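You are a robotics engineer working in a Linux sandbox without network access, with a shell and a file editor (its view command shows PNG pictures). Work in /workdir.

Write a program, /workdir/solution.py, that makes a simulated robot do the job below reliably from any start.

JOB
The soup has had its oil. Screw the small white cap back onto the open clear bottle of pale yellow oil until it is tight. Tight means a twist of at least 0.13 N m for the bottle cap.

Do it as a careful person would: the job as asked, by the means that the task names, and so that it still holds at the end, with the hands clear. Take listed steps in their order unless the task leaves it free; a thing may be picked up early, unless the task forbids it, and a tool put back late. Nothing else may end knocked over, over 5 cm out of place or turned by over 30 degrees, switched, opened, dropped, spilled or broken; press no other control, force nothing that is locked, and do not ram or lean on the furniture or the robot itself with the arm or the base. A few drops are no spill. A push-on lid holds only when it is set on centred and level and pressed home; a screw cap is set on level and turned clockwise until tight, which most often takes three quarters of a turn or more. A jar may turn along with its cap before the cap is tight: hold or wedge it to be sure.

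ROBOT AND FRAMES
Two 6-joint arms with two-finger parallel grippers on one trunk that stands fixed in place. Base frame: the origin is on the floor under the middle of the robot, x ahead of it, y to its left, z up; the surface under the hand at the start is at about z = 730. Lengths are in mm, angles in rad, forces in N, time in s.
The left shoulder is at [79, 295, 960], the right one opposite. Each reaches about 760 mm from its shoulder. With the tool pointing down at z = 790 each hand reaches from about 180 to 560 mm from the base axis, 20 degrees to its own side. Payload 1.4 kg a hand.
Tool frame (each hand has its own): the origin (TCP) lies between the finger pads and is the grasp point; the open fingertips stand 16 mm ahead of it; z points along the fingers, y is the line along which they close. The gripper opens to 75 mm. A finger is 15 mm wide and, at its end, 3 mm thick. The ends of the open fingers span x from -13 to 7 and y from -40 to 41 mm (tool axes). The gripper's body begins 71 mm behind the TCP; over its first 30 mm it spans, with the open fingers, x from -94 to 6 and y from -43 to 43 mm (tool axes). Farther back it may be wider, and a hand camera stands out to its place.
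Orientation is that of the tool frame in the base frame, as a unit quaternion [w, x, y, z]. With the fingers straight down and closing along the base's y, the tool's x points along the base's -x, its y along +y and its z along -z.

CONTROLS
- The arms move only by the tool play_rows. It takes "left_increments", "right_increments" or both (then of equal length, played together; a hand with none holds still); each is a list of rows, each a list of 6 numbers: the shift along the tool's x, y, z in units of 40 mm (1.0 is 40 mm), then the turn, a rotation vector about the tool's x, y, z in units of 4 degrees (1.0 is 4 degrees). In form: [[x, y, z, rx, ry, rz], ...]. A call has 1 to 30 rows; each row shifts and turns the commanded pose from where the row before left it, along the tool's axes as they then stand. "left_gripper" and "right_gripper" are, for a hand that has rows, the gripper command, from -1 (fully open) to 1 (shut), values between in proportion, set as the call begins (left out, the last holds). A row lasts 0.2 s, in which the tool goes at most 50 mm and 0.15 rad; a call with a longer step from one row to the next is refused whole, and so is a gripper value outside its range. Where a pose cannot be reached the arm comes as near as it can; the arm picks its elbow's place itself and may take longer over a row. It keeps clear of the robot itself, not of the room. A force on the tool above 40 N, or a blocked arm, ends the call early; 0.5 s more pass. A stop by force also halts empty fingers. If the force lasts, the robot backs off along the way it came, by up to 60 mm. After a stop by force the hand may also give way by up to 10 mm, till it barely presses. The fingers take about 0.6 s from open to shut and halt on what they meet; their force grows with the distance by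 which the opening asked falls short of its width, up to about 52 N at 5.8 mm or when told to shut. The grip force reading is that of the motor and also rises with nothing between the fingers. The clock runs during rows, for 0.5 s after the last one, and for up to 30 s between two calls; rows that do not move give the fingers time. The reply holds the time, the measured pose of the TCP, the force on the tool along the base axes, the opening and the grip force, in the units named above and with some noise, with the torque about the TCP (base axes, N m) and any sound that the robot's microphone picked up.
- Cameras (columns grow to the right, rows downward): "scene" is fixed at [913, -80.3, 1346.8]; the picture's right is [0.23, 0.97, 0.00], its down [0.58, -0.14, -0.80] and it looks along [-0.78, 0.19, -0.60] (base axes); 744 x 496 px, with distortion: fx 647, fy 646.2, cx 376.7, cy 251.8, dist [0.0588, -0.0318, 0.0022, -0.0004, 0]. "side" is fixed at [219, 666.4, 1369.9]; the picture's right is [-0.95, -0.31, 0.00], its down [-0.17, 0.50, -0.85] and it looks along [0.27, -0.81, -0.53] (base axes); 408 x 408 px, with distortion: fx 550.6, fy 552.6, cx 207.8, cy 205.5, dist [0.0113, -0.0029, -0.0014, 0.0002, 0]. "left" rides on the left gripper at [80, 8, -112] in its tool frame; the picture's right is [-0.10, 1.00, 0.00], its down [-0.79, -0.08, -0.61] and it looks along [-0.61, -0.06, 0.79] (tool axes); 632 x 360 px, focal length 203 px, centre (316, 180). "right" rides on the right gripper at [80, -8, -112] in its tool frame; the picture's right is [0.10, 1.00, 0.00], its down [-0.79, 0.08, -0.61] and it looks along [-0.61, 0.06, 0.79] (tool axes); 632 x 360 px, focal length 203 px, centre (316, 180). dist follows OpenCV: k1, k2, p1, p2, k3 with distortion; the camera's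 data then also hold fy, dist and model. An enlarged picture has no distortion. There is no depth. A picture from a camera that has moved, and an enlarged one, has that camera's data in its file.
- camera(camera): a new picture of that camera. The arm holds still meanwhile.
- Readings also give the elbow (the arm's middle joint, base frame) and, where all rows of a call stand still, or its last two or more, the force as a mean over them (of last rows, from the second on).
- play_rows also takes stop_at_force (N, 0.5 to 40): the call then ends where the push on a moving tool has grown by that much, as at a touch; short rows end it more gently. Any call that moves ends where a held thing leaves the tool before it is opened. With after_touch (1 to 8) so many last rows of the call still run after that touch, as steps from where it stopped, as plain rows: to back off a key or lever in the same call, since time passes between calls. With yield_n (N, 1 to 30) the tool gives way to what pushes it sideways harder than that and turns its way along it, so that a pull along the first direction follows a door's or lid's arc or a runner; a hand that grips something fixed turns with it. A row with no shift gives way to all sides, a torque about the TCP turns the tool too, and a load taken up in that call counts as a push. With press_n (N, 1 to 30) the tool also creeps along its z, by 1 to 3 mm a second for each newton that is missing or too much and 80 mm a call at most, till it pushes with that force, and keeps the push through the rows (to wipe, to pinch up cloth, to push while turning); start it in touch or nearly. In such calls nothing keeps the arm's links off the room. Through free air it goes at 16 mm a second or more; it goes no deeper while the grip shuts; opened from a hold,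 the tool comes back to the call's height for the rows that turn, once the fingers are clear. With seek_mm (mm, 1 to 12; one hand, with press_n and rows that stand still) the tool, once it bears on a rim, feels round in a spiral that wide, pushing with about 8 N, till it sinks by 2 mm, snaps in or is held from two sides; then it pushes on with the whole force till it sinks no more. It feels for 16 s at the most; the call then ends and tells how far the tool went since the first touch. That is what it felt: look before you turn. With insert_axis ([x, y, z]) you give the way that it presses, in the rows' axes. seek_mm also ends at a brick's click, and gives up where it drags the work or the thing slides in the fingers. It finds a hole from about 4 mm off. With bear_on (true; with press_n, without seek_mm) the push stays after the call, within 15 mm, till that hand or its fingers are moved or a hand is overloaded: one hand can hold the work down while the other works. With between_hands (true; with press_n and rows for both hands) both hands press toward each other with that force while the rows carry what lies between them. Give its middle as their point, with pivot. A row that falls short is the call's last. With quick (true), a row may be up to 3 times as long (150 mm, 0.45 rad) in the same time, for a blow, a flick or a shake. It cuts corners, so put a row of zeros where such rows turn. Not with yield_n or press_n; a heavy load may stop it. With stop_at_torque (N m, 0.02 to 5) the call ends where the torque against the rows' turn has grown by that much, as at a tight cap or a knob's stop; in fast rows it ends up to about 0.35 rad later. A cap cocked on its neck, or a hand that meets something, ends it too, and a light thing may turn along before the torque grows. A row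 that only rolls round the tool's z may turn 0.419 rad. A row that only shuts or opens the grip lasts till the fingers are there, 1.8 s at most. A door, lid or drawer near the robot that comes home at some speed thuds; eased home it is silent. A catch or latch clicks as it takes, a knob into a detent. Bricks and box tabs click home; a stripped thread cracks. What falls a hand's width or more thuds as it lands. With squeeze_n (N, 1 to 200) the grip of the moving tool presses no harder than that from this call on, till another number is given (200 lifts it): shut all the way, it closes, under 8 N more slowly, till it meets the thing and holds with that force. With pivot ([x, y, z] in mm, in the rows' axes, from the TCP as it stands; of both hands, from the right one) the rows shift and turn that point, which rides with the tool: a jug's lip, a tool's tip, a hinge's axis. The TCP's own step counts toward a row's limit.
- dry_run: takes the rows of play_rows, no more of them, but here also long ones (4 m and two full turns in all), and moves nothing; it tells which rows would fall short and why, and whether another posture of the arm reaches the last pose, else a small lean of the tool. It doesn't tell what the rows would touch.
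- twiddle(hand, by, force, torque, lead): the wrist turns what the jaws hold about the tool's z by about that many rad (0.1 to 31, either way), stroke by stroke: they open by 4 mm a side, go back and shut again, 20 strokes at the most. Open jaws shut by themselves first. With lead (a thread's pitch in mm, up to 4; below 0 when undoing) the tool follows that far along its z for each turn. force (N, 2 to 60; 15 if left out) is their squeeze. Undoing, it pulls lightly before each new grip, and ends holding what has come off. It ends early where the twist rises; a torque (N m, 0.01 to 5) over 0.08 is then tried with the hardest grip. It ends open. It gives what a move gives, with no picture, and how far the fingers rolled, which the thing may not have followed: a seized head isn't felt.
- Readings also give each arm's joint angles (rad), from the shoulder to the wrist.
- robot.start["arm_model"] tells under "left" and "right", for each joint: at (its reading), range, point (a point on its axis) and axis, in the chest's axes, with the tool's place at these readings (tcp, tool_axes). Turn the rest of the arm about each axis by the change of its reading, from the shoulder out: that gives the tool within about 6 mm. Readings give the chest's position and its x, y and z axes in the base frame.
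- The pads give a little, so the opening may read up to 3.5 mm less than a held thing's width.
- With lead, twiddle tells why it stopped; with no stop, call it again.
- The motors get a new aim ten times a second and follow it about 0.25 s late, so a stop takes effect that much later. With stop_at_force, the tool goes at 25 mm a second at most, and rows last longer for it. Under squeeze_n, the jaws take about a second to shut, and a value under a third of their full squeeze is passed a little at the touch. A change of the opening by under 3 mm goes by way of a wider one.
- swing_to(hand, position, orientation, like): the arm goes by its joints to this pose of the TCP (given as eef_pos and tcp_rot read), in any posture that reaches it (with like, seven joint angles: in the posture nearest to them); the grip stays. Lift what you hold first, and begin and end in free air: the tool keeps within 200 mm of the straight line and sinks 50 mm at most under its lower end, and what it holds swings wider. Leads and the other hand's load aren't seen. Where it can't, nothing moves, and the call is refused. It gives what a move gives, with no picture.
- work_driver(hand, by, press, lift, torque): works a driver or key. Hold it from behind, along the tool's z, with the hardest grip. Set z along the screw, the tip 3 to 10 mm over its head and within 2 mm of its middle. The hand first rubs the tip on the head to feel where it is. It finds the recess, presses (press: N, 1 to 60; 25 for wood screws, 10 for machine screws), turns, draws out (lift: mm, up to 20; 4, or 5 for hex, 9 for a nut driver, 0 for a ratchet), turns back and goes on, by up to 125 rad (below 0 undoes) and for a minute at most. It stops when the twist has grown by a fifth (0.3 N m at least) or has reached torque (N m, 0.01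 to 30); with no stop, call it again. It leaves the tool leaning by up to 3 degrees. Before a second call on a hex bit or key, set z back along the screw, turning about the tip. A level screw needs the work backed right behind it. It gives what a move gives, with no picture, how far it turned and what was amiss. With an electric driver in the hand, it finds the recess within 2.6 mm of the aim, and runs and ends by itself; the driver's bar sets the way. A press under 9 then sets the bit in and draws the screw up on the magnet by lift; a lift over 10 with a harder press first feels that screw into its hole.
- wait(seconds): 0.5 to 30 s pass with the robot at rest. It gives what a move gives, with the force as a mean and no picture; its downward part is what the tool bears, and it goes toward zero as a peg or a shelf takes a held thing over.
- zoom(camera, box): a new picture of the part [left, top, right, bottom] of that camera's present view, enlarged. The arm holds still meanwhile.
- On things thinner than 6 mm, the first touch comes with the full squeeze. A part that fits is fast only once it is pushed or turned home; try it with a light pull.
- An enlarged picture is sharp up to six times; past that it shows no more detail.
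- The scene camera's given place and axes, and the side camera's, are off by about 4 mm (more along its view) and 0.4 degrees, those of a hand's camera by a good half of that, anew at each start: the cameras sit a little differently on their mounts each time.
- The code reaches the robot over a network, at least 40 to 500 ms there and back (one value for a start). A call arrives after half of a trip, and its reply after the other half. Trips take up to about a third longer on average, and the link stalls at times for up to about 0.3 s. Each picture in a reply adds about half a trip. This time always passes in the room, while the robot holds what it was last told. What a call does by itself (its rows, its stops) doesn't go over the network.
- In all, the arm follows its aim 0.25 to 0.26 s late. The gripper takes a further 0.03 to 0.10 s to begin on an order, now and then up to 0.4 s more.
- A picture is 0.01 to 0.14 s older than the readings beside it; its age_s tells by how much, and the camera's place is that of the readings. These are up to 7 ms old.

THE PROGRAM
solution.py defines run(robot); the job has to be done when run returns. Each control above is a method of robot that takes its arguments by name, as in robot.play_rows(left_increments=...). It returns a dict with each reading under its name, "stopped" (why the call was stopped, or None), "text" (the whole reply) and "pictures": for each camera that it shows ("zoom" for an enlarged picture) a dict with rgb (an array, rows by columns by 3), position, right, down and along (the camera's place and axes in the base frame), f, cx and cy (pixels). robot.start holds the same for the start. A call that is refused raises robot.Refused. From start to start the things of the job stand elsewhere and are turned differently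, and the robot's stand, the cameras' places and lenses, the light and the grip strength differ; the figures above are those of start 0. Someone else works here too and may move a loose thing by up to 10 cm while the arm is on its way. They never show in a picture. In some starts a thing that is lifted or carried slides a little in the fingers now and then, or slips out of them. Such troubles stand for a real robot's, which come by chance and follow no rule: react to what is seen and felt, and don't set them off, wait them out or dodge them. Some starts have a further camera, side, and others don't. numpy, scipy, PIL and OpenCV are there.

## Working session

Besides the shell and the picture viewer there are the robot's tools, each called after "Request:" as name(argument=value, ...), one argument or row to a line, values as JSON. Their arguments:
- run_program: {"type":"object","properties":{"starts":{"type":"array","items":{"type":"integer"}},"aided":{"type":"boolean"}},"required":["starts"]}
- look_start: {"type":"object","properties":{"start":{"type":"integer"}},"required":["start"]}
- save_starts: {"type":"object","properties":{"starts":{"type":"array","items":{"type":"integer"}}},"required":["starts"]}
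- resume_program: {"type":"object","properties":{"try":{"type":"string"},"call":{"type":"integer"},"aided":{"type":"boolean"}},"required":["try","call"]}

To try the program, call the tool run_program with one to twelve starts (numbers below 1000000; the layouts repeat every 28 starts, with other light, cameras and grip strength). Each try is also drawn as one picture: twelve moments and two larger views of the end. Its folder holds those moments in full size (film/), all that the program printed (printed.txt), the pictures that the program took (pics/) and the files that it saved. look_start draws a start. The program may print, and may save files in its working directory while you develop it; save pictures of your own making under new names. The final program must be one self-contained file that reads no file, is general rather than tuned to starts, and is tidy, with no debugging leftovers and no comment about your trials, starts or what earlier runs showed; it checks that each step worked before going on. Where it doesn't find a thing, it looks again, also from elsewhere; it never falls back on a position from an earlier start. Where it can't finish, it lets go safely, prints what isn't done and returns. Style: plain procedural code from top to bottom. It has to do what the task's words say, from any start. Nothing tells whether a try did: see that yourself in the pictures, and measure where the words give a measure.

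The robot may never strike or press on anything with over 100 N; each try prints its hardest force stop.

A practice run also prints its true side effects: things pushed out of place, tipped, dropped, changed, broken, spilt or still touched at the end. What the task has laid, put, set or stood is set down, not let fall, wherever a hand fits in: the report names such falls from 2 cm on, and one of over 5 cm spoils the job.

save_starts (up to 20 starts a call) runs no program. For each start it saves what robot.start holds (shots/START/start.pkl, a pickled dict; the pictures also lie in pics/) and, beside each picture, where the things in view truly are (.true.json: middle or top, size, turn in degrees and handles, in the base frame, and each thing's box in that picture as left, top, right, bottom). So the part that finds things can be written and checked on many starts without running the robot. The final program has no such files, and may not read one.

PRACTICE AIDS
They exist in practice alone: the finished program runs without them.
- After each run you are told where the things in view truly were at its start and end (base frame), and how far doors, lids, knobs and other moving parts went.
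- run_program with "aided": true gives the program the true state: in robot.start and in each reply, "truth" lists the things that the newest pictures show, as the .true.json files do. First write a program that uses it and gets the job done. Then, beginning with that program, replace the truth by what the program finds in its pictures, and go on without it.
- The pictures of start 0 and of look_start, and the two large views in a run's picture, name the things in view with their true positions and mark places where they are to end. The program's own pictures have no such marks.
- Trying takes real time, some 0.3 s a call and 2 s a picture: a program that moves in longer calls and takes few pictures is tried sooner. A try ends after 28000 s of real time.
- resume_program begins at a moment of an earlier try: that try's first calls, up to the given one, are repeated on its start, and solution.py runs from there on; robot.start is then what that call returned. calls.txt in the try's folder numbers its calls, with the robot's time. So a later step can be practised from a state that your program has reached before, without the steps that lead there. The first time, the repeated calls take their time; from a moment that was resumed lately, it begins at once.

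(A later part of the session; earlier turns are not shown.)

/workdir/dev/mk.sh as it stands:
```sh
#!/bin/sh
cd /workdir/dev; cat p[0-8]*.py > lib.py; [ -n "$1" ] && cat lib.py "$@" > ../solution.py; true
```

Request:
run_program(
  starts=[546110,289263],
)

```text
start 546110: the program ran to its end; ended at 366 s after 203 calls; force stops 0; side effects: none; picture: runs/058_start546110/film.png
truly, at the start (base frame, mm): almond oil bottle middle [568.0, -34.0, 805.0], turned 28.0 degrees; marrow piece middle [461.0, -191.0, 825.0], turned 90.0 degrees; bottle cap middle [453.0, -305.0, 867.0], turned 87.0 degrees; green pepper piece middle [489.0, -152.0, 824.0], turned 90.0 degrees; tomato piece middle [484.0, -194.0, 821.0], turned 90.0 degrees; marrow piece middle [500.0, -173.0, 823.0], turned 90.0 degrees; cabbage piece middle [505.0, -124.0, 825.0], turned 90.0 degrees; cabbage piece middle [518.0, -150.0, 825.0], turned 90.0 degrees; marrow piece middle [498.0, -231.0, 824.0], turned 90.0 degrees; green pepper piece middle [520.0, -164.0, 825.0], turned 90.0 degrees; onion piece middle [521.0, -105.0, 823.0], turned 90.0 degrees; onion piece middle [528.0, -130.0, 823.0], turned 90.0 degrees; marrow piece middle [536.0, -160.0, 825.0], turned 90.0 degrees; tomato piece middle [528.0, -192.0, 820.0], turned 90.0 degrees; marrow piece middle [516.0, -251.0, 825.0], turned 90.0 degrees; onion piece middle [526.0, -228.0, 823.0], turned 90.0 degrees
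truly, at the end (base frame, mm): almond oil bottle middle [549.0, -26.0, 805.0], turned 27.0 degrees; bottle cap middle [453.0, -305.0, 867.0], turned 87.0 degrees; salt shaker middle [410.0, 370.0, 774.0], turned 100.0 degrees; olive oil bottle middle [453.0, -305.0, 804.0], turned 87.0 degrees; marrow piece middle [461.0, -191.0, 825.0], turned 90.0 degrees; marrow piece middle [498.0, -231.0, 824.0], turned 90.0 degrees; marrow piece middle [516.0, -251.0, 825.0], turned 90.0 degrees; tomato piece middle [484.0, -194.0, 821.0], turned 90.0 degrees; onion piece middle [526.0, -228.0, 823.0], turned 90.0 degrees; marrow piece middle [500.0, -173.0, 823.0], turned 90.0 degrees; marrow piece middle [550.0, -246.0, 822.0], turned 90.0 degrees; green pepper piece middle [489.0, -152.0, 824.0], turned 90.0 degrees; cabbage piece middle [555.0, -228.0, 826.0], turned 90.0 degrees; tomato piece middle [528.0, -192.0, 820.0], turned 90.0 degrees; cabbage piece middle [556.0, -221.0, 826.0], turned 90.0 degrees; green pepper piece middle [520.0, -164.0, 825.0], turned 90.0 degrees
Trouble: induced slip
The cap is on and tight: 0.39 N m after 278 degrees.

start 289263: the program ran to its end; ended at 455 s after 211 calls; force stops 0; side effects: none; picture: runs/058_start289263/film.png
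truly, at the start (base frame, mm): almond oil bottle middle [478.0, 30.0, 802.0], turned 7.0 degrees; marrow piece middle [411.0, -191.0, 825.0], turned 90.0 degrees; green pepper piece middle [439.0, -152.0, 824.0], turned 90.0 degrees; tomato piece middle [434.0, -194.0, 821.0], turned 90.0 degrees; cabbage piece middle [455.0, -124.0, 825.0], turned 90.0 degrees; marrow piece middle [450.0, -173.0, 823.0], turned 90.0 degrees; cabbage piece middle [468.0, -150.0, 825.0], turned 90.0 degrees; bottle cap middle [403.0, -305.0, 867.0], turned 87.0 degrees; green pepper piece middle [470.0, -164.0, 825.0], turned 90.0 degrees; onion piece middle [471.0, -105.0, 823.0], turned 90.0 degrees; onion piece middle [478.0, -130.0, 823.0], turned 90.0 degrees; marrow piece middle [448.0, -231.0, 824.0], turned 90.0 degrees; marrow piece middle [486.0, -160.0, 825.0], turned 90.0 degrees; tomato piece middle [478.0, -192.0, 820.0], turned 90.0 degrees; onion piece middle [476.0, -228.0, 823.0], turned 90.0 degrees; tomato piece middle [501.0, -140.0, 822.0], turned 90.0 degrees
truly, at the end (base frame, mm): almond oil bottle middle [473.0, 31.0, 802.0], turned 7.0 degrees; bottle cap middle [403.0, -305.0, 867.0], turned 87.0 degrees; olive oil bottle middle [403.0, -305.0, 804.0], turned 87.0 degrees; salt shaker middle [360.0, 370.0, 774.0], turned 100.0 degrees; marrow piece middle [448.0, -231.0, 824.0], turned 90.0 degrees; marrow piece middle [466.0, -251.0, 825.0], turned 90.0 degrees; marrow piece middle [411.0, -191.0, 825.0], turned 90.0 degrees; tomato piece middle [434.0, -194.0, 821.0], turned 90.0 degrees; onion piece middle [476.0, -228.0, 823.0], turned 90.0 degrees; pepper shaker middle [350.0, 450.0, 774.0], turned 70.0 degrees; marrow piece middle [500.0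, -246.0, 822.0], turned 90.0 degrees; cabbage piece middle [505.0, -228.0, 826.0], turned 90.0 degrees; marrow piece middle [450.0, -173.0, 823.0], turned 90.0 degrees; cabbage piece middle [506.0, -221.0, 826.0], turned 90.0 degrees; tomato piece middle [478.0, -192.0, 820.0], turned 90.0 degrees; green pepper piece middle [439.0, -152.0, 824.0], turned 90.0 degrees
Trouble: induced slip
The cap is on and tight: 0.39 N m after 281 degrees.
```

```bash
cd /workdir/dev; ./mk.sh; cp lib.py ../solution.py; wc ../solution.py; diff lib.py lib_057.bak && echo same; python3 -m pyflakes ../solution.py; sed -n 1,400p ../solution.py
```

```text
 1432  8200 65026 ../solution.py
1414c1414
<         except Exception as trouble:  # Whatever it was, the hands must still let go safely.
---
>         except (Trouble, world["robot"].Refused, cv2.error, ValueError) as trouble:
"""Screw the small white cap onto the open oil bottle.

The arms' readings are off by several degrees, so every picture is matched to the tablecloth's
print, which gives the true pose of the camera and of its hand.  The job then goes:

1. Find the bottle's mouth and the cap, and map what else stands on the table.
2. Where the hands have no room or reach, carry the bottle and the cap to where they have.
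3. Hold the bottle's body with the right hand.
4. Take the cap with the left hand, lower it level over the neck, and turn it clockwise till tight.
5. Stand the bottle back where it was, see that it stands closed, and lift both hands clear.

Lengths are in mm and angles in rad.  A pose is a 4x4 matrix in the base frame.
"""
import cv2
import numpy as np
from scipy import ndimage
from scipy.spatial.transform import Rotation

TABLE = 730.0
UP = np.array([0.0, 0.0, 1.0])
DEG = np.pi / 180


class Trouble(Exception):
    """A step did not work; the text says what is not done."""


# ---------------------------------------------------------------- geometry

def rot(vector):
    return Rotation.from_rotvec(vector).as_matrix()


def rotvec(matrix):
    return Rotation.from_matrix(matrix).as_rotvec()


def frame(place, axes=np.eye(3)):
    pose = np.eye(4)
    pose[:3, :3], pose[:3, 3] = axes, place
    return pose


def apply(pose, points):
    return np.asarray(points, float) @ pose[:3, :3].T + pose[:3, 3]


def nudged(pose, step):
    """The pose shifted by step[:3] and turned about its own origin by step[3:], in base axes."""
    return frame(pose[:3, 3] + step[:3], rot(step[3:]) @ pose[:3, :3])


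def gap(pose, goal):
    """The step that nudges pose onto goal."""
    return np.r_[goal[:3, 3] - pose[:3, 3], rotvec(goal[:3, :3] @ pose[:3, :3].T)]


def tool_axes(heading, tilt):
    """Fingers down, then raised by tilt toward heading; they close along a level line."""
    return rot(UP * heading) @ rot([0, -tilt, 0]) @ np.diag([-1.0, 1.0, -1.0])


def level(heading):
    return np.array([np.cos(heading), np.sin(heading), 0.0])


def wrap(angle, period=2 * np.pi):
    return (angle + period / 2) % period - period / 2


# ---------------------------------------------------------------- cameras

def given_pose(picture):
    axes = np.c_[picture["right"], picture["down"], picture["along"]]
    return frame(picture["position"], Rotation.from_matrix(axes).as_matrix())


def project(view, points):
    """Pixel coordinates of base-frame points; far outside the picture for those behind it."""
    d = (np.asarray(points) - view["pose"][:3, 3]) @ view["pose"][:3, :3]
    depth = np.maximum(d[..., 2], 1e-3)
    x, y = d[..., 0] / depth, d[..., 1] / depth
    if view.get("dist") is not None:
        k1, k2, p1, p2, k3 = view["dist"]
        r2 = np.minimum(x * x + y * y, 1.0)
        scale = 1 + r2 * (k1 + r2 * (k2 + r2 * k3))
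        x, y = (x * scale + 2 * p1 * x * y + p2 * (r2 + 2 * x * x),
                y * scale + 2 * p2 * x * y + p1 * (r2 + 2 * y * y))
    pixels = np.stack([view["f"] * x + view["cx"], view.get("fy", view["f"]) * y + view["cy"]], -1) - 0.5
    pixels[d[..., 2] < 1] = -1e4
    return np.clip(pixels, -1e4, 1e4).astype(np.float32)


def sample(view, image, points):
    """The image's values at a 2-D array of base-frame points, and which of them are in view."""
    pixels = project(view, points)
    rows, columns = image.shape[:2]
    seen = (pixels.min(-1) > 0) & (pixels[..., 0] < columns - 1) & (pixels[..., 1] < rows - 1)
    return cv2.remap(image, pixels, None, cv2.INTER_LINEAR, borderMode=cv2.BORDER_REPLICATE), seen


def on_table(pose, rays):
    """Where rays, given in a camera's axes, meet the table."""
    rays = rays @ pose[:3, :3].T
    return pose[:3, 3] + rays * (TABLE - pose[2, 3]) / rays[:, 2:]


def blur(image, sigma):
    return cv2.GaussianBlur(image, (0, 0), sigma)


def grid(xs, ys, z):
    x, y = np.meshgrid(xs, ys, indexing="ij")
    return np.stack([x, y, np.full_like(x, z)], -1).astype(np.float32)


# ---------------------------------------------------------------- arms

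JOINTS = [0, 1, 3, 4, 5, 6]
# Expected size of an arm's reading errors: six joint offsets, the hand camera's shift on its
# mount, the tool's turn on the wrist, and the shift of the whole arm.
ERROR_SIZE = np.r_[[0.5 * DEG] * 3, [1.5 * DEG] * 3, 2.0, 2.0, 4.0, [2.5 * DEG] * 3, [4.0] * 3]


def make_arm(start, hand):
    model, chest = start["arm_model"][hand], np.array(start["chest position"])
    axes = np.array(model["axis"])[JOINTS]
    arm = {"hand": hand, "at": np.array(model["at"])[JOINTS], "range": np.array(model["range"])[JOINTS],
           "points": np.array(model["point"])[JOINTS] + chest,
           "axes": axes / np.linalg.norm(axes, axis=1, keepdims=True),
           "tool": frame(np.array(model["tcp"]) + chest,
                         Rotation.from_matrix(np.array(model["tool_axes"]).T).as_matrix()),
           "error": np.zeros(len(ERROR_SIZE)), "rest": np.zeros(6), "bears": 0.0, "aim in doubt": False}
    note_reading(arm, start)
    arm["aim"] = arm["read"]
    arm["camera"] = np.linalg.inv(arm["read"]) @ given_pose(start["pictures"][hand])
    return arm


def note_reading(arm, reply):
    place, quaternion, angles, arm["width"] = (
        reply[f"{arm['hand']}_{name}"] for name in ("eef_pos", "tcp_rot", "joint angles", "grip_width"))
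    arm["stand"] = {"position": place, "orientation": quaternion, "like": angles}
    arm["read"] = frame(place, Rotation.from_quat(np.roll(quaternion, -1)).as_matrix())
    arm["q"] = inverse(arm, arm["read"], np.array(angles)[JOINTS])[0]


def linkage(arm, q):
    """The tool's pose at these joint angles, and a point and the direction of each joint's axis."""
    chain, points, axes = np.eye(4), [], []
    for point, axis, turn in zip(arm["points"], arm["axes"], rot(arm["axes"] * (q - arm["at"])[:, None])):
        points.append(apply(chain, point))
        axes.append(chain[:3, :3] @ axis)
        chain = chain @ frame(point - turn @ point, turn)
    return chain @ arm["tool"], np.array(points), np.array(axes)


def forward(arm, q):
    return linkage(arm, q)[0]


def inverse(arm, goal, q):
    """Joint angles near q for a pose as the motors read it, and how far they fall short."""
    weight = np.r_[1, 1, 1, 200, 200, 200]
    for _ in range(40):
        pose, points, axes = linkage(arm, q)
        miss = gap(pose, goal) * weight
        jacobian = np.c_[np.cross(axes, pose[:3, 3] - points), axes].T * weight[:, None]
        if np.linalg.norm(miss) < 0.02:
            break
        step = np.linalg.solve(jacobian.T @ jacobian + 50 * np.eye(6), jacobian.T @ miss)
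        q = np.clip(q + step / max(1, np.abs(step).max() / 0.4), *arm["range"].T)
    return q, np.linalg.norm(miss)


def modelled(arm, q, read, error):
    """The tool's true pose, by the error model, where the motors read q and read."""
    pose = nudged(read, gap(forward(arm, q), forward(arm, q + error[:6])))
    return frame(error[12:]) @ pose @ frame(0, rot(error[9:12]))


def mount(arm, error):
    """The hand camera's true pose in the tool frame, by the error model."""
    return arm["camera"] @ frame(error[6:9])


def true_pose(arm):
    """The model's pose, plus what the hand's last picture showed beyond the model."""
    return nudged(modelled(arm, arm["q"], arm["read"], arm["error"]), arm["rest"])


def joints_for(arm, goal, q):
    """The joint readings near q at which the tool is truly at goal, and how far they fall short."""
    error = arm["error"]
    bare = frame(-error[12:]) @ nudged(goal, -arm["rest"]) @ frame(0, rot(-error[9:12]))
    q, short = inverse(arm, bare, q + error[:6])
    return q - error[:6], short


def hand_parts(arm, opening):
    """Points that fill each convex part of the hand, in the tool frame."""
    near, side = opening / 2, arm["camera"][1, 3]
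    wide = max(45, near + 28)
    # Each part runs from one cross-section (x from, x to, y from, y to, z) to another.
    sections = [[(-94, 7, -wide, wide, -56), (-94, 7, -wide, wide, -90)],
                [(-75, -13, -31, 31, -90), (-75, -13, -31, 31, -136)],
                [(-120, -13, -33, 33, -136), (-120, -13, -33, 33, -200)],
                [(-85, 10, -40, 40, -200), (-85, 35, -40, 40, -310)],
                [(-13, 76, side - 12, side + 12, -120), (-13, 76, side - 12, side + 12, -136)],
                [(70, 100, side - 15, side + 15, -113), (70, 100, side - 15, side + 15, -137)]]
    for sign in (-1, 1):
        finger = [(front, 7, sign * near, sign * (near + thick), z)
                  for front, thick, z in ((-5, 3, 16), (-40, 16, -22), (-94, 28, -56))]
        sections += [finger[:2], finger[1:]]
    a, b, c = np.mgrid[0:1:9j, 0:1:9j, 0:1:7j].reshape(3, -1, 1)
    first, last = np.array(sections, float).transpose(1, 2, 0)[:, :, None]
    x0, x1, y0, y1, z = first + c * (last - first)
    return np.stack([x0 + a * (x1 - x0), y0 + b * (y1 - y0), z], -1).transpose(1, 0, 2)


# ---------------------------------------------------------------- where the cameras truly are
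# The tablecloth's print is matched between pictures.  One adjustment then gives the true pose
# of every picture and the errors of both arms.

CELL = 1.5
CLOTH = grid(np.arange(100, 900, CELL), np.arange(-600, 700, CELL), TABLE)
PATCH = 16
FIXED_SIZE = np.r_[[6.0] * 3, [0.4 * DEG] * 3]
REST_SIZE = np.r_[[1.0] * 3, [0.25 * DEG] * 3]


def cloth_print(view):
    """The picture's red pattern laid onto the table, and where whole patches of it are sharp."""
    rgb = view["rgb"].astype(np.float32)
    red, seen = sample(view, (rgb[..., 0] - rgb[..., 1]) / (rgb.sum(2) + 60), CLOTH)
    offset = CLOTH - view["pose"][:3, 3].astype(np.float32)
    seen &= (offset @ view["pose"][:3, 2]) ** 2 < 6 * view["f"] * (view["pose"][2, 3] - TABLE)
    pattern = (blur(red, 1) - blur(red, 6)) * seen
    usable = cv2.erode(seen.astype(np.uint8), np.ones((2 * PATCH + 1,) * 2, np.uint8)) > 0
    usable &= cv2.blur(pattern ** 2, (2 * PATCH + 1,) * 2) > 0.005 ** 2
    return {"pattern": pattern, "usable": usable, "pose": view["pose"]}


def mosaic(views):
    """One print made of those of all pictures whose pose is known."""
    prints = [cloth_print(view) for view in views if view["arm"] is None or view["matches"]][:4]
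    weights = [blur(one["usable"].astype(np.float32), 10) + 1e-4 for one in prints]
    return {"pattern": sum(one["pattern"] * weight for one, weight in zip(prints, weights)) / sum(weights),
            "usable": np.any([one["usable"] for one in prints], axis=0)}


def match_prints(new, old, reach):
    """Table points of the new print, and the points of the old one that look the same."""
    m = int(reach / CELL)
    edge, here, there = PATCH + m, [], []
    cells = np.argwhere((new["usable"] & old["usable"])[edge:-edge:16, edge:-edge:16]) * 16 + edge
    for i, j in cells:
        score = cv2.matchTemplate(old["pattern"][i - edge:i + edge + 1, j - edge:j + edge + 1],
                                  new["pattern"][i - PATCH:i + PATCH + 1, j - PATCH:j + PATCH + 1],
                                  cv2.TM_CCOEFF_NORMED)
        peaks = (score > 0.72) & (score == cv2.dilate(score, np.ones((5, 5), np.uint8)))
        for a, b in np.argwhere(peaks[1:-1, 1:-1]) + 1:
            low, high = score[[a - 1, a], [b, b - 1]], score[[a + 1, a], [b, b + 1]]
            shift = np.array([a, b]) - m + 0.5 * (low - high) / (low + high - 2 * score[a, b] - 1e-6)
            here.append(CLOTH[i, j])
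            there.append(CLOTH[i, j] + CELL * np.r_[shift, 0])
    return np.array(here, float).reshape(-1, 3), np.array(there, float).reshape(-1, 3)


def table_jacobian(pose, points):
    """How the table points that a camera sees move when the camera is nudged."""
    rays = points - pose[:3, 3]
    motion = np.concatenate([np.broadcast_to(np.eye(3), (len(rays), 3, 3)),
                             np.cross(np.eye(3), rays[:, None]).transpose(0, 2, 1)], 2)
    return (motion - rays[:, :, None] / rays[:, 2, None, None] * motion[:, 2:])[:, :2]


def rays_to(pose, points):
    return (points - pose[:3, 3]) @ pose[:3, :3]


def agreeing(here, there, tolerance):
    if len(here) < 12:
        return np.zeros(len(here), bool)
    chosen = cv2.findHomography(here[:, :2], there[:, :2], cv2.RANSAC, tolerance)[1].ravel() > 0
    return chosen & (chosen.sum() >= 10)


def rough_pose(view, old, anchor):
    """The pose that fits the old print and moves the anchor least: the print repeats."""
    here, there = match_prints(cloth_print(view), old, 60)
    best, least = view["pose"], 45.0
    for _ in range(6):
        chosen = agreeing(here, there, 3.0)
        if not chosen.any():
            break
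        pose, rays = view["pose"], rays_to(view["pose"], here[chosen])
        for _ in range(4):
            points = on_table(pose, rays)
            rows = np.vstack([table_jacobian(pose, points).reshape(-1, 6), np.diag([0.1] * 3 + [10] * 3)])
            miss = np.r_[(there[chosen] - points)[:, :2].ravel(), np.zeros(6)]
            pose = nudged(pose, np.linalg.lstsq(rows, miss, rcond=None)[0])
        moved = np.linalg.norm(apply(pose @ np.linalg.inv(view["pose"]), anchor) - anchor)
        if moved < least:
            best, least = pose, moved
        here, there = here[~chosen], there[~chosen]
    return best


def expected_pose(view, error):
    arm = view["arm"]
    return modelled(arm, view["q"], view["read"], error) @ mount(arm, error)


def adjust(world):
    """Least-squares poses of all pictures and errors of both arms."""
    views, arms, count = world["views"], [world["left"], world["right"]], len(ERROR_SIZE)
    first = 6 * len(views)
    for _ in range(3):
        normal, pull = np.zeros((first + 2 * count,) * 2), np.zeros(first + 2 * count)

        def add(columns, rows, miss):
            normal[np.ix_(columns, columns)] += rows.T @ rows
            pull[columns] += rows.T @ miss

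        for k, arm in enumerate(arms):
            add(first + k * count + np.arange(count), np.diag(1 / ERROR_SIZE), -arm["error"] / ERROR_SIZE)
        for k, view in enumerate(views):
            own = 6 * k + np.arange(6)
            if view["arm"] is None:
                add(own, np.diag(1 / FIXED_SIZE), gap(view["pose"], given_pose(view)) / FIXED_SIZE)
                continue
            error = view["arm"]["error"]
            expected = expected_pose(view, error)
            if "slope" not in view or k == len(views) - 1:
                view["slope"] = np.array([gap(expected, expected_pose(view, error + step)) / step.sum()
                                          for step in np.diag(0.01 * ERROR_SIZE)]).T
            columns = np.r_[own, first + (view["arm"] is arms[1]) * count + np.arange(count)]
            add(columns, np.c_[np.eye(6), -view["slope"]] / REST_SIZE[:, None],
                gap(view["pose"], expected) / REST_SIZE)
        for a, rays_a, b, rays_b in world["links"]:
            here, there = on_table(views[a]["pose"], rays_a), on_table(views[b]["pose"], rays_b)
            miss = (there - here)[:, :2]
            spread = np.sqrt(1 + (miss ** 2).sum(1, keepdims=True) / (1 + 4 * np.median(miss ** 2)))
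            rows = np.concatenate([table_jacobian(views[a]["pose"], here),
                                   -table_jacobian(views[b]["pose"], there)], 2)
            add(np.r_[6 * a + np.arange(6), 6 * b + np.arange(6)],
                (rows / spread[:, :, None]).reshape(-1, 12), (miss / spread).ravel())
        step = np.linalg.solve(normal, pull)
        for k, view in enumerate(views):
            view["pose"] = nudged(view["pose"], step[6 * k:6 * k + 6])
        for k, arm in enumerate(arms):
            arm["error"] = arm["error"] + step[first + k * count:first + (k + 1) * count]
    for view in views:
        if view["arm"] is not None:
            arm = view["arm"]
            arm["rest"] = gap(modelled(arm, view["q"], view["read"], arm["error"]),
                              view["pose"] @ np.linalg.inv(mount(arm, arm["error"])))


def survey(world, name, picture):
    """Adds a picture to the adjustment and returns it as a view with its true pose."""
    arm, views = world.get(name), world["views"]
    view = dict(picture, name=name, arm=arm, pose=given_pose(picture), matches=0)
    anchor = np.array([450.0, 0.0, TABLE])
    if arm is not None:
        view.update(q=arm["q"], read=arm["read"], pose=true_pose(arm) @ mount(arm, arm["error"]))
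        anchor = true_pose(arm)[:3, 3]
    if views and not any(old["name"] == name and old["matches"] for old in views):
        view["pose"] = rough_pose(view, mosaic(views), anchor)
    partners = [k for k, old in enumerate(views) if "print" in old]
    views.append(view)
    links = world["links"]
    for reach in (20, 5):
        new, world["links"], view["matches"] = cloth_print(view), list(links), 0
        for k in partners:
            if np.abs(gap(views[k]["print"]["pose"], views[k]["pose"]) / REST_SIZE).max() > 1.5:
                views[k]["print"] = cloth_print(views[k])
            old = views[k]["print"]
            here, there = match_prints(new, old, reach)
            chosen = agreeing(here, there, 1.5)
            if chosen.any():
                world["links"].append((len(views) - 1, rays_to(new["pose"], here[chosen]),
                                       k, rays_to(old["pose"], there[chosen])))
                view["matches"] += chosen.sum()
        adjust(world)
    view["print"] = cloth_print(view)
    for old in [old for old in views if old["name"] == name][1:-2]:
        old.pop("print", None)
    return view


def make_world(robot):
    start = robot.start
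    world = {"robot": robot, "views": [], "links": []}
    world.update(left=make_arm(start, "left"), right=make_arm(start, "right"))
    world["cameras"] = [name for name in ("scene", "side", "right", "left") if name in start["pictures"]]
    for name in world["cameras"]:
        survey(world, name, start["pictures"][name])
    return world
python3.13: No module named pyflakes
```

```bash
cd /workdir; sed -n 400,900p solution.py
```

```text
    return world


def look(world, name):
    """A new picture with its true pose."""
    picture = world["robot"].camera(camera=name)["pictures"][name]
    if name in ("left", "right"):
        return survey(world, name, picture)
    return dict(next(view for view in world["views"] if view["name"] == name), rgb=picture["rgb"])


def close_up(world, view, point, radius):
    """An enlarged picture round a point, from a camera that has not moved since view."""
    u, v = project(view, np.array([point]))[0]
    rows, columns = view["rgb"].shape[:2]
    half = np.clip(view["f"] * radius / ((point - view["pose"][:3, 3]) @ view["pose"][:3, 2]),
                   rows / 12, rows / 2)
    wide = half * columns / rows
    u, v = np.clip(u, wide, columns - wide), np.clip(v, half, rows - half)
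    box = [int(u - wide), int(v - half), int(u + wide), int(v + half)]
    picture = world["robot"].zoom(camera=view["name"], box=box)["pictures"]["zoom"]
    return dict(picture, name=view["name"], pose=view["pose"])


# ---------------------------------------------------------------- moving

SAFE_HEIGHT = TABLE + 200
OPEN = 75.0
# How far a joint's command must lead it before its friction lets it move.
SLACK = np.array([4, 15, 8, 5, 5, 5]) * 1e-3
STIFFNESS = np.array([80, 80, 80, 10, 10, 10]) * 1e3  # N mm per rad


def renew_aim(world, arm):
    """Commands the pose at which the hand stands, so that its aim is known; tells whether that worked."""
    try:
        reply = world["robot"].swing_to(hand=arm["hand"], **arm["stand"])
    except world["robot"].Refused:
        return False
    arm["aim"] = arm["read"]
    note_reading(arm, reply)
    return True


def play(world, arm, aims, **options):
    """Plays one row for each aim (a pose as the motors read it)."""
    for first in range(0, len(aims), 30):
        chain = np.array([arm["aim"], *aims[first:first + 30]])
        steps = np.linalg.inv(chain[:-1]) @ chain[1:]
        rows = np.c_[steps[:, :3, 3] / 40, rotvec(steps[:, :3, :3]) / (4 * DEG)]
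        reply = world["robot"].play_rows(**{arm["hand"] + "_increments": rows.tolist()}, **options)
        for hand in ("left", "right"):
            note_reading(world[hand], reply)
        arm["aim"] = chain[-1]
        if reply["stopped"] or "out of reach" in reply["text"]:
            arm["aim"], arm["aim in doubt"] = aim_for(arm, arm["q"]), True
            renew_aim(world, arm)
            return dict(reply, stopped=reply["stopped"] or "out of reach")
    return reply


def steps_to(start, goal, shift, turn):
    step = gap(start, goal)
    count = int(np.ceil(max(np.linalg.norm(step[:3]) / shift, np.linalg.norm(step[3:]) / turn, 1)))
    return [nudged(start, step * k / count) for k in range(1, count + 1)]


def sag(arm, q):
    """How far each joint gives under the upward force that the hand is to bear."""
    pose, points, axes = linkage(arm, q)
    return np.cross(axes, pose[:3, 3] - points)[:, 2] * arm["bears"] / STIFFNESS


def aim_for(arm, q, lead=0):
    return forward(arm, q + sag(arm, q) + lead)


def present_lead(arm):
    return inverse(arm, arm["aim"], arm["q"])[0] - arm["q"] - sag(arm, arm["q"])


def steer(world, arm, path, free=True, **options):
    """Takes the joints through these readings, each led by its slack.  A free move must not be stopped."""
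    aims, q, lead = [arm["aim"]], arm["q"], present_lead(arm)
    for next_q in path:
        lead, q = np.clip(lead + 4 * (next_q - q), -0.9 * SLACK, 0.9 * SLACK), next_q
        aims += steps_to(aims[-1], aim_for(arm, q, lead), 48, 0.145)
    reply = play(world, arm, aims[1:], **options)
    if free and reply["stopped"]:
        raise Trouble(f"the {arm['hand']} hand was stopped on its way: {reply['stopped']}")
    return reply


def joint_path(arm, poses):
    path = [arm["q"]]
    for pose in poses:
        q, short = joints_for(arm, pose, path[-1])
        if short > 1:
            raise Trouble(f"the {arm['hand']} hand cannot reach {pose[:3, 3].round()}")
        path.append(q)
    return path[1:]


def move(world, arm, *goals, shift=25.0, turn=0.11, **options):
    """Straight lines through true poses."""
    poses = [true_pose(arm)]
    for goal in goals:
        poses += steps_to(poses[-1], goal, shift, turn)
    return steer(world, arm, joint_path(arm, poses[1:]), **options)


def settle(world, arm, goal, within=1.4):
    """Works the joints' friction off until the tool is truly at goal, asking less with each try."""
    for allowed in within + np.linspace(0, 1, 14) ** 2 * 4:
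        left = gap(true_pose(arm), goal)
        if np.linalg.norm(left[:3]) < allowed and np.linalg.norm(left[3:]) < 0.015 * allowed:
            return
        miss = joint_path(arm, [goal])[0] - arm["q"]
        way, lead = np.sign(miss), present_lead(arm)
        lead = np.where(np.abs(miss) > 0.0012, way * np.maximum(0.6 * SLACK, way * lead) + 0.8 * miss, 0.7 * lead)
        play(world, arm, steps_to(arm["aim"], aim_for(arm, arm["q"], np.clip(lead, -0.05, 0.05)), 4, 0.1))
    raise Trouble(f"something keeps the {arm['hand']} hand from its place")


def raised(pose, height):
    return frame(pose[:3, 3] + height * UP, pose[:3, :3])


def reachable(arm, pose, spare=0.04):
    """Whether the arm reaches the pose with that much of each joint's range to spare.

    The elbow stays well bent: near full stretch the joints' friction reads as a large force."""
    q, short = joints_for(arm, pose, arm["at"])
    within = np.abs(q - arm["range"].mean(1)) < np.ptp(arm["range"], axis=1) / 2 - spare
    return short < 1 and within.all() and q[2] > 0.78 + spare


def leaned(arm, pose):
    """The pose, with the fingers leaned away from the shoulder as far as it takes to reach it."""
    axis = np.cross(pose[:3, 3] - arm["points"][0], UP)
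    for lean in np.arange(0, 60, 3) * DEG:
        trial = frame(pose[:3, 3], rot(axis * lean / np.linalg.norm(axis)) @ pose[:3, :3])
        if reachable(arm, trial):
            return trial
    raise Trouble(f"the {arm['hand']} hand cannot reach {pose[:3, 3].round()}")


def way_up(arm, pose):
    """Poses straight above pose, up to where the whole hand is over everything on the table."""
    rise = SAFE_HEIGHT - apply(pose, hand_parts(arm, OPEN))[..., 2].min()
    if rise < 8:
        return []
    return [leaned(arm, raised(pose, height)) for height in np.linspace(0, rise, int(rise / 35) + 2)[1:]]


def rise(world, arm):
    way = way_up(arm, true_pose(arm))
    if way:
        move(world, arm, *way)
    if arm["aim in doubt"]:
        arm["aim in doubt"] = not renew_aim(world, arm)


def go_to(world, arm, pose):
    """Straight up, across by the joints, and straight down to pose, leaning where the reach calls for it."""
    rise(world, arm)
    way = [*way_up(arm, pose)[::-1], leaned(arm, pose)]
    q = joints_for(arm, way[0], arm["at"])[0]
    steer(world, arm, np.linspace(arm["q"], q, int(np.abs(q - arm["q"]).max() / 0.09) + 2)[1:])
    if len(way) > 1:
        move(world, arm, *way[1:])


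def grip(world, arm, opening, squeeze=200):
    """Sets the jaws' opening in mm and waits till they stand still, with the arm relaxed where it is."""
    options = {arm["hand"] + "_gripper": 1 - 2 * opening / OPEN, "squeeze_n": squeeze}
    aims = steps_to(arm["aim"], aim_for(arm, arm["q"]), 40, 0.14)
    play(world, arm, aims + aims[-1:] * 3, **options)
    before = np.inf
    while abs(arm["width"] - opening) > 2 and abs(arm["width"] - before) > 0.6:
        before = arm["width"]
        play(world, arm, [arm["aim"]])
    return arm["width"]


# ---------------------------------------------------------------- measuring the cap and the mouth

CAP_RADIUS, CAP_TOP_RADIUS = 13.0, 12.9
RIM_HEIGHT = 14.8
MOUTH_RADIUS = 9.15
BOTTLE_HEIGHT, BOTTLE_RADIUS = 145.0, 22.0
STEP_KERNEL = np.r_[[-1.0] * 7, 0, [1.0] * 7][None] / 7


def circle(pose, radii, count=72):
    """Points round the pose's z axis: one row for each direction, one column for each radius."""
    angles = np.arange(count) * 2 * np.pi / count
    directions = np.c_[np.cos(angles), np.sin(angles), np.zeros(count)]
    return apply(pose, directions[:, None] * np.reshape(radii, (1, -1, 1)))


def dark_line(profiles):
    """How much darker each place of the radial profiles (0.1 mm apart) is than both its sides."""
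    light = cv2.blur(np.log(profiles.mean(2) + 15), (7, 1))
    return np.minimum(np.roll(light, 13, 1), np.roll(light, -13, 1)) * 0.5 \
        + 0.25 * (np.roll(light, 13, 1) + np.roll(light, -13, 1)) - light


def tint(logs):
    """Blue over green, which shadows leave alone: lower on the cap's top than on the cloth."""
    return logs[..., 2] - logs[..., 1]


def end_of_top(profiles):
    """How sharply the tint rises at each place of the radial profiles from the lowest before it."""
    blue = cv2.blur(tint(np.log(profiles + 15)), (3, 3))
    burnt_out = profiles[..., 2] > 243
    lowest = np.minimum.accumulate(cv2.blur(blue, (9, 1)) + burnt_out, axis=1)
    return cv2.filter2D(np.clip(blue - lowest, 0, 0.08), -1, STEP_KERNEL)


def end_of_colour(profiles):
    """How sharply each place of the radial profiles departs from the colour at their beginning."""
    logs = cv2.blur(np.log(profiles + 15), (3, 3))
    apart = np.linalg.norm(logs - np.median(logs[:, :10], axis=(0, 1)), axis=2)
    return cv2.filter2D(np.minimum(np.maximum.accumulate(apart, axis=1), 0.3), -1, STEP_KERNEL)


def fit_circle(view, centre, radius, response, least, height_freedom):
    """Fits a nearly level circle of known radius to where the response passes least, beginning at centre.

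    Returns its centre and the share of it that the picture bears out."""
    pose = first = frame(centre)
    offsets, freedom = np.arange(-45, 46) * 0.1, np.array([9, 9, height_freedom, 0.02, 0.02, 0.01])
    image, share = blur(view["rgb"].astype(np.float32), 0.7), 0.0
    for window in (3.0, 2.0, 1.2, 0.8):
        points = circle(pose, radius + offsets)
        profiles, seen = sample(view, image, points)
        score = cv2.blur(response(profiles).astype(np.float32), (3, 1)) * (np.abs(offsets) <= window)
        best, good = score.argmax(1), (score.max(1) > least) & seen.all(1)
        if good.sum() < 12:
            return centre, 0.0
        found = project(view, points[np.arange(len(best)), best])[good]
        outward = (project(view, points[:, -1]) - project(view, points[:, 0]))[good] / 9
        along = np.gradient(project(view, points[:, 45]), axis=0)[good]
        normal = np.c_[along[:, 1], -along[:, 0]]
        normal /= (normal * outward).sum(1, keepdims=True)

        def misses(trial):
            return ((found - project(view, circle(trial, [radius])[good, 0])) * normal).sum(1)

        for _ in range(5):
            miss = misses(pose)
            slope = np.array([(miss - misses(nudged(pose, step))) / step.sum()
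                              for step in np.diag([0.2] * 3 + [0.01] * 3)]).T
            weight = 5 / (1 + (miss / (0.2 * window)) ** 2)
            rows = np.vstack([slope * weight[:, None], np.diag(1 / freedom)])
            pose = nudged(pose, np.linalg.lstsq(rows, np.r_[miss * weight, gap(pose, first) / freedom], rcond=None)[0])
        share = (np.abs(misses(pose)) < 0.35).sum() / len(best)
    return pose[:3, 3], share


def ring_search(view, centre, reach, radius, measure):
    """The level place within reach of centre where measure, given the picture laid level, is best."""
    offsets = np.arange(-reach - radius - 4, reach + radius + 4, 0.4)
    points = grid(centre[0] + offsets, centre[1] + offsets, centre[2])
    flat, seen = sample(view, view["rgb"].astype(np.float32), points)
    score = np.where(seen & (np.linalg.norm(points - centre, axis=2) < reach), measure(np.log(flat + 15)), -1)
    return points[np.unravel_index(score.argmax(), score.shape)].astype(float)


def band(inner, outer, cell=0.4, angle=0.0, width=np.pi):
    """A kernel that takes the mean over a ring, or over a sector of it."""
    x, y = np.mgrid[-int(outer / cell):int(outer / cell) + 1, -int(outer / cell):int(outer / cell) + 1] * cell
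    inside = (np.hypot(x, y) >= inner) & (np.hypot(x, y) <= outer) & (np.abs(wrap(np.arctan2(y, x) - angle)) <= width)
    return (inside / inside.sum()).astype(np.float32)


def mouth_measure(flat, cell=0.4):
    """High where a ring of the mouth's size is darker than both its sides, all round."""
    light, score = flat.mean(2), 0
    for angle in np.arange(8) * np.pi / 4:
        inner, ring, outer = (cv2.filter2D(light, -1, band(MOUTH_RADIUS + a, MOUTH_RADIUS + b, cell, angle, np.pi / 8))
                              for a, b in ((-3.6, -1.7), (-0.7, 0.7), (1.7, 3.6)))
        score = score + np.clip(np.minimum(inner, outer) - ring, -0.1, 0.2) / 8
    return score


def cap_measure(flat, cell=0.4):
    """High where the edge of an even disc of the cap's size is less blue than what lies round it."""
    blue, inside = blur(tint(flat), 0.4 / cell), band(0, CAP_TOP_RADIUS - 3, cell)
    mean = cv2.filter2D(blue, -1, inside)
    score = -np.sqrt(np.maximum(cv2.filter2D(blur(blue, 0.7 / cell) ** 2, -1, inside) - mean ** 2, 0))
    for angle in np.arange(8) * np.pi / 4:
        edge, outer = (cv2.filter2D(blue, -1, band(CAP_TOP_RADIUS + a, CAP_TOP_RADIUS + b, cell, angle, np.pi / 8))
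                       for a, b in ((-2, -0.4), (0.5, 3)))
        score = score + np.clip(outer - edge, -0.05, 0.07) / 8
    return score


def plain_disc_measure(flat, cell=0.4):
    """High where an even, pale disc of the cap's size differs in colour from what lies round it."""
    flat = blur(flat, 0.4 / cell)
    middle, score = cv2.filter2D(flat, -1, band(0, 6, cell)), 0
    for angle in np.arange(8) * np.pi / 4:
        sectors = [cv2.filter2D(flat, -1, band(a, b, cell, angle, np.pi / 8)) for a, b in ((3, 7), (8, 10.5), (13, 15))]
        inner, edge, outer = np.linalg.norm(sectors - middle, axis=3)
        score = score + np.clip(outer - 2 * np.maximum(inner, edge), -0.2, 0.2)
    return score * (tint(middle) > -0.25)


def measure_mouth(view, guess, reach, height_freedom):
    centre = ring_search(view, guess, reach, MOUTH_RADIUS, mouth_measure)
    return fit_circle(view, centre, MOUTH_RADIUS, dark_line, 0.15, height_freedom)


def measure_cap(view, guess, reach, height_freedom):
    centres = [ring_search(view, guess, within, CAP_TOP_RADIUS, cap_measure) for within in (reach, 3)]
    fits = [fit_circle(view, centre, CAP_TOP_RADIUS, end_of_top, 0.015, height_freedom) for centre in centres]
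    point, share = max(fits, key=lambda fit: fit[1])
    # A cap that lies upside down shows its dark inside, and does not count.
    middle, rim = sample(view, view["rgb"], circle(frame(point), [5, CAP_TOP_RADIUS - 1]))[0].mean((0, 2))
    return point, share * (middle > 0.45 * rim)


def measure_screwed_cap(view, guess, reach, height_freedom):
    """The cap on the bottle may show against food instead of cloth; then any change of colour marks its edge."""
    point, share = measure_cap(view, guess, reach, height_freedom)
    if share >= 0.5:
        return point, share
    centre = ring_search(view, guess, reach, CAP_TOP_RADIUS, plain_disc_measure)
    fit = fit_circle(view, centre, CAP_TOP_RADIUS - 0.7, end_of_colour, 0.06, height_freedom)
    return fit if fit[1] > share else (point, share)


# ---------------------------------------------------------------- the table and what stands on it

MAP_CELL = 5.0
MAP = grid(np.arange(100, 800, MAP_CELL), np.arange(-400, 650, MAP_CELL), TABLE)
PLACES = grid(np.arange(200, 780, 1.0), np.arange(-300, 560, 1.0), TABLE)
TALLEST = 160
TRAY_HEIGHT = 20
SOUP_HEIGHT = 100


def balanced(view):
    """The picture's log colours, zero at the white of the cloth."""
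    logs = np.log(blur(view["rgb"].astype(np.float32), 0.7) + 15)
    table, seen = sample(view, logs, MAP[40:110, 30:140])
    table = table[seen] if seen.any() else logs.reshape(-1, 3)
    return logs - np.median(table[table[:, 1] >= np.percentile(table[:, 1], 70)], axis=0)


def disc(radius):
    return cv2.getStructuringElement(cv2.MORPH_ELLIPSE, (2 * int(radius) + 1,) * 2)


def pale(logs):
    return (logs[..., 1] > -0.9) & (logs[..., 1] - logs[..., 2] < 0.1)


def bare_cloth(view):
    """Where, on the CLOTH grid, the picture shows nothing but the flowered cloth."""
    logs, seen = sample(view, balanced(view), CLOTH)
    red, green, blue = logs.transpose(2, 0, 1)
    likely = seen & (green > -1.25) & (green - blue < 0.12)
    flowers = (likely & (np.minimum(red - green, 2 * (blue - green)) > 0.08)).astype(np.uint8)
    flowers = cv2.morphologyEx(flowers, cv2.MORPH_OPEN, disc(1))
    return cv2.morphologyEx(flowers, cv2.MORPH_CLOSE, disc(24 / CELL), borderValue=0) & likely


def largest(mask):
    labels = cv2.connectedComponents(mask.astype(np.uint8))[1]
    return mask & (labels == np.bincount(labels[mask], minlength=1).argmax())


def map_table(views):
    """How high the things on each cell of MAP may be, and which cells belong to the table.

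    Nothing reaches above a line of sight that ends on bare cloth.  The largest covered area is
    the tray, on which only what is coloured in every picture stands tall."""
    heights = np.arange(0, TALLEST, 5.0)[:, None, None]
    voxels = (MAP + heights[..., None] * UP).reshape(-1, MAP.shape[1], 3)
    shape, over_cloth, over_pale, coloured = (len(heights), *MAP.shape[:2]), False, 0, 0
    for view in views:
        eye, logs = view["pose"][:3, 3], balanced(view)
        ends = eye + (voxels - eye) * (eye[2] - TABLE) / np.maximum(eye[2] - voxels[..., 2:], 1)
        cells = ((ends - CLOTH[0, 0]) / CELL).astype(np.float32)
        over_cloth |= cv2.remap(bare_cloth(view), cells[..., 1], cells[..., 0], cv2.INTER_NEAREST) > 0
        white, seen = sample(view, cv2.erode(pale(logs).astype(np.float32), disc(1)), voxels)
        over_pale += seen & (white > 0.5)
        coloured += seen & (sample(view, logs[..., 0], voxels)[0] > -1.2)
    over_cloth = over_cloth.reshape(shape)
    cloth = cv2.morphologyEx(over_cloth[0].astype(np.uint8), cv2.MORPH_OPEN, disc(2))
    cloth &= largest(cv2.dilate(cloth, disc(5)) > 0)
    table = cv2.fillConvexPoly(np.zeros_like(cloth), cv2.convexHull(cv2.findNonZero(cloth)), 1) > 0
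    tops = np.where(over_cloth, heights, TALLEST).min(0) * (cv2.erode(table.astype(np.uint8), disc(3)) > 0)
    covered = cv2.morphologyEx((tops > 0).astype(np.uint8), cv2.MORPH_OPEN, disc(3)) > 0
    tray = cv2.dilate(largest(covered).astype(np.uint8), disc(2)) > 0
    tops = np.where(tray, TRAY_HEIGHT * (tops > 0), tops) * covered
    over_pale, possible = over_pale.reshape(shape), (coloured >= 3).reshape(shape) & ~over_cloth
    solid = possible & (over_pale == 0)
    # A reflection on the soup is pale in one picture only.
    for k in range(int(SOUP_HEIGHT / 5) + 1):
        solid[k] |= cv2.morphologyEx((possible[k] & (over_pale[k] < 2)).astype(np.uint8), cv2.MORPH_OPEN, disc(14)) > 0
    footing = table & (cv2.dilate(covered.astype(np.uint8), disc(30 / MAP_CELL)) > 0)
    tall = cv2.morphologyEx((solid * (heights + 10)).max(0) * footing, cv2.MORPH_OPEN, disc(1))
    return np.maximum(tops, tall).astype(np.float32), table


def best_places(score, places, count, apart):
    found = []
    for _ in range(count):
        best = np.unravel_index(score.argmax(), score.shape)
        found.append(places[best].astype(float))
        score = np.where(np.linalg.norm(places - places[best], axis=2) < apart, -np.inf, score)
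    return found


def likely_mouths(views, height):
    """Places of the mouth, best first: a dark ring at the bottle's height, with yellow oil under it."""
    places, total = PLACES + height * UP, 0
    for view in views:
        logs = balanced(view)
        yellow = np.clip((logs[..., :2].min(2) - logs[..., 2] - 0.1) / 0.2, 0, 1) * (logs[..., 1] > -1.3)
        oil = np.mean([sample(view, yellow.astype(np.float32), PLACES + up * UP)[0] for up in (25, 50, 70)], 0)
        flat, seen = sample(view, np.log(view["rgb"].astype(np.float32) + 15), places)
        ring = cv2.dilate(mouth_measure(flat, 1.0), disc(4))
        total = total + seen * (np.clip(ring - 0.03, 0, 1) + 0.04 * np.minimum(blur(oil, 4), 0.5))
    return best_places(blur(total, 2), places, 4, 30)


def shaded_wall(view, red, places):
    """How much darker the picture is where a cap's wall would face the camera than over and beside it."""
    toward = (view["pose"][:3, 3] - places) * [1, 1, 0]
    toward /= np.linalg.norm(toward, axis=2, keepdims=True) + 1e-6
    wall, aside = places + CAP_RADIUS * toward - 9 * UP, 24 * np.cross(UP, toward)
    dark, *light = (blur(sample(view, red, points)[0], 2.5) for points in (wall, wall + aside, wall - aside, places))
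    return np.clip(np.min(light, 0) - dark, 0, 0.3)


def likely_caps(views, height):
    """Places of the cap's rim, best first: an even white disc, the more so with a shaded wall under it."""
    places, total = PLACES + height * UP, 0
    for view in views:
        logs = balanced(view)
        flat, seen = sample(view, logs, places)
        middle = blur(flat, 4)
        white = seen & (middle[..., 1] > -0.7) & (tint(middle) > -0.25)
        score = np.clip(cap_measure(flat, 1.0), 0, 1) * (1 + 10 * shaded_wall(view, logs[..., 0], places))
        total = total + cv2.dilate(score * white, disc(3))
    return best_places(blur(total, 2), places, 4, 30)


def without_robot(world, view):
    """The view with both arms, as they stand now, painted black."""
    rgb, parts = view["rgb"].copy(), []
    for arm in (world["left"], world["right"]):
        joints = linkage(arm, arm["q"])[1][1:4, None] + np.mgrid[-50:50:3j, -50:50:3j, -50:50:3j].reshape(3, -1).T
        parts += [*apply(true_pose(arm), hand_parts(arm, arm["width"])), joints[:2], joints[1:]]
    for part in parts:
        ahead = rays_to(view["pose"], part.reshape(-1, 3))[:, 2] > 15
        if ahead.any():
            outline = cv2.convexHull(project(view, part.reshape(-1, 3)[ahead]).astype(np.int32))
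            cv2.fillConvexPoly(rgb, outline, (0, 0, 0))
            cv2.polylines(rgb, [outline], True, (0, 0, 0), 7)
    return dict(view, rgb=rgb)


# ---------------------------------------------------------------- planning

# How the left hand takes each thing: the point taken, as a height under the thing's measured top
# and as a place in the tool frame; the jaws' opening; their squeeze; the widths that show it is held.
CAP = {"name": "cap", "depth": 5.5, "in_hand": np.array([0.5, 0, 11]), "opening": 46, "squeeze": 22,
       "widths": (22.5, 27.5), "radius": CAP_RADIUS, "weight": 0.0, "sight": "cap"}
OPEN_BOTTLE = {"name": "bottle", "depth": 18, "in_hand": np.zeros(3), "opening": 56, "squeeze": 45,
               "widths": (17, 24), "radius": BOTTLE_RADIUS, "weight": 1.2, "sight": "mouth"}
CAPPED_BOTTLE = dict(OPEN_BOTTLE, depth=9, widths=(21, 27.5), sight="capped")
TILTS = np.array([0, 12, 24, 32, 40, 47]) * DEG


def column(top, radius):
    """Points that fill the top of an upright cylinder."""
    return circle(frame(top), np.linspace(0, radius, 8), 32).reshape(-1, 3)


def clearances(world, *things):
    """The distance from every place over MAP to the mapped things and to these, given as points."""
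    tops = world["tops"].copy()
    for points in things:
        added = np.zeros_like(tops)
        cells = np.clip(np.round((points[:, :2] - MAP[0, 0, :2]) / MAP_CELL), 0, np.array(tops.shape) - 1).astype(int)
        np.maximum.at(added, tuple(cells.T), points[:, 2] - TABLE)
        tops = np.maximum(tops, cv2.morphologyEx(added, cv2.MORPH_CLOSE, disc(2)))
    solid = (np.arange(0, 300, MAP_CELL)[:, None, None] <= tops) & (tops > 0)
    distance = ndimage.distance_transform_edt(~solid) - ndimage.distance_transform_edt(solid)
    return MAP_CELL * distance.transpose(1, 2, 0)


def room(field, points):
    cells = (np.reshape(points, (-1, 3)) - MAP[0, 0]) / MAP_CELL
```

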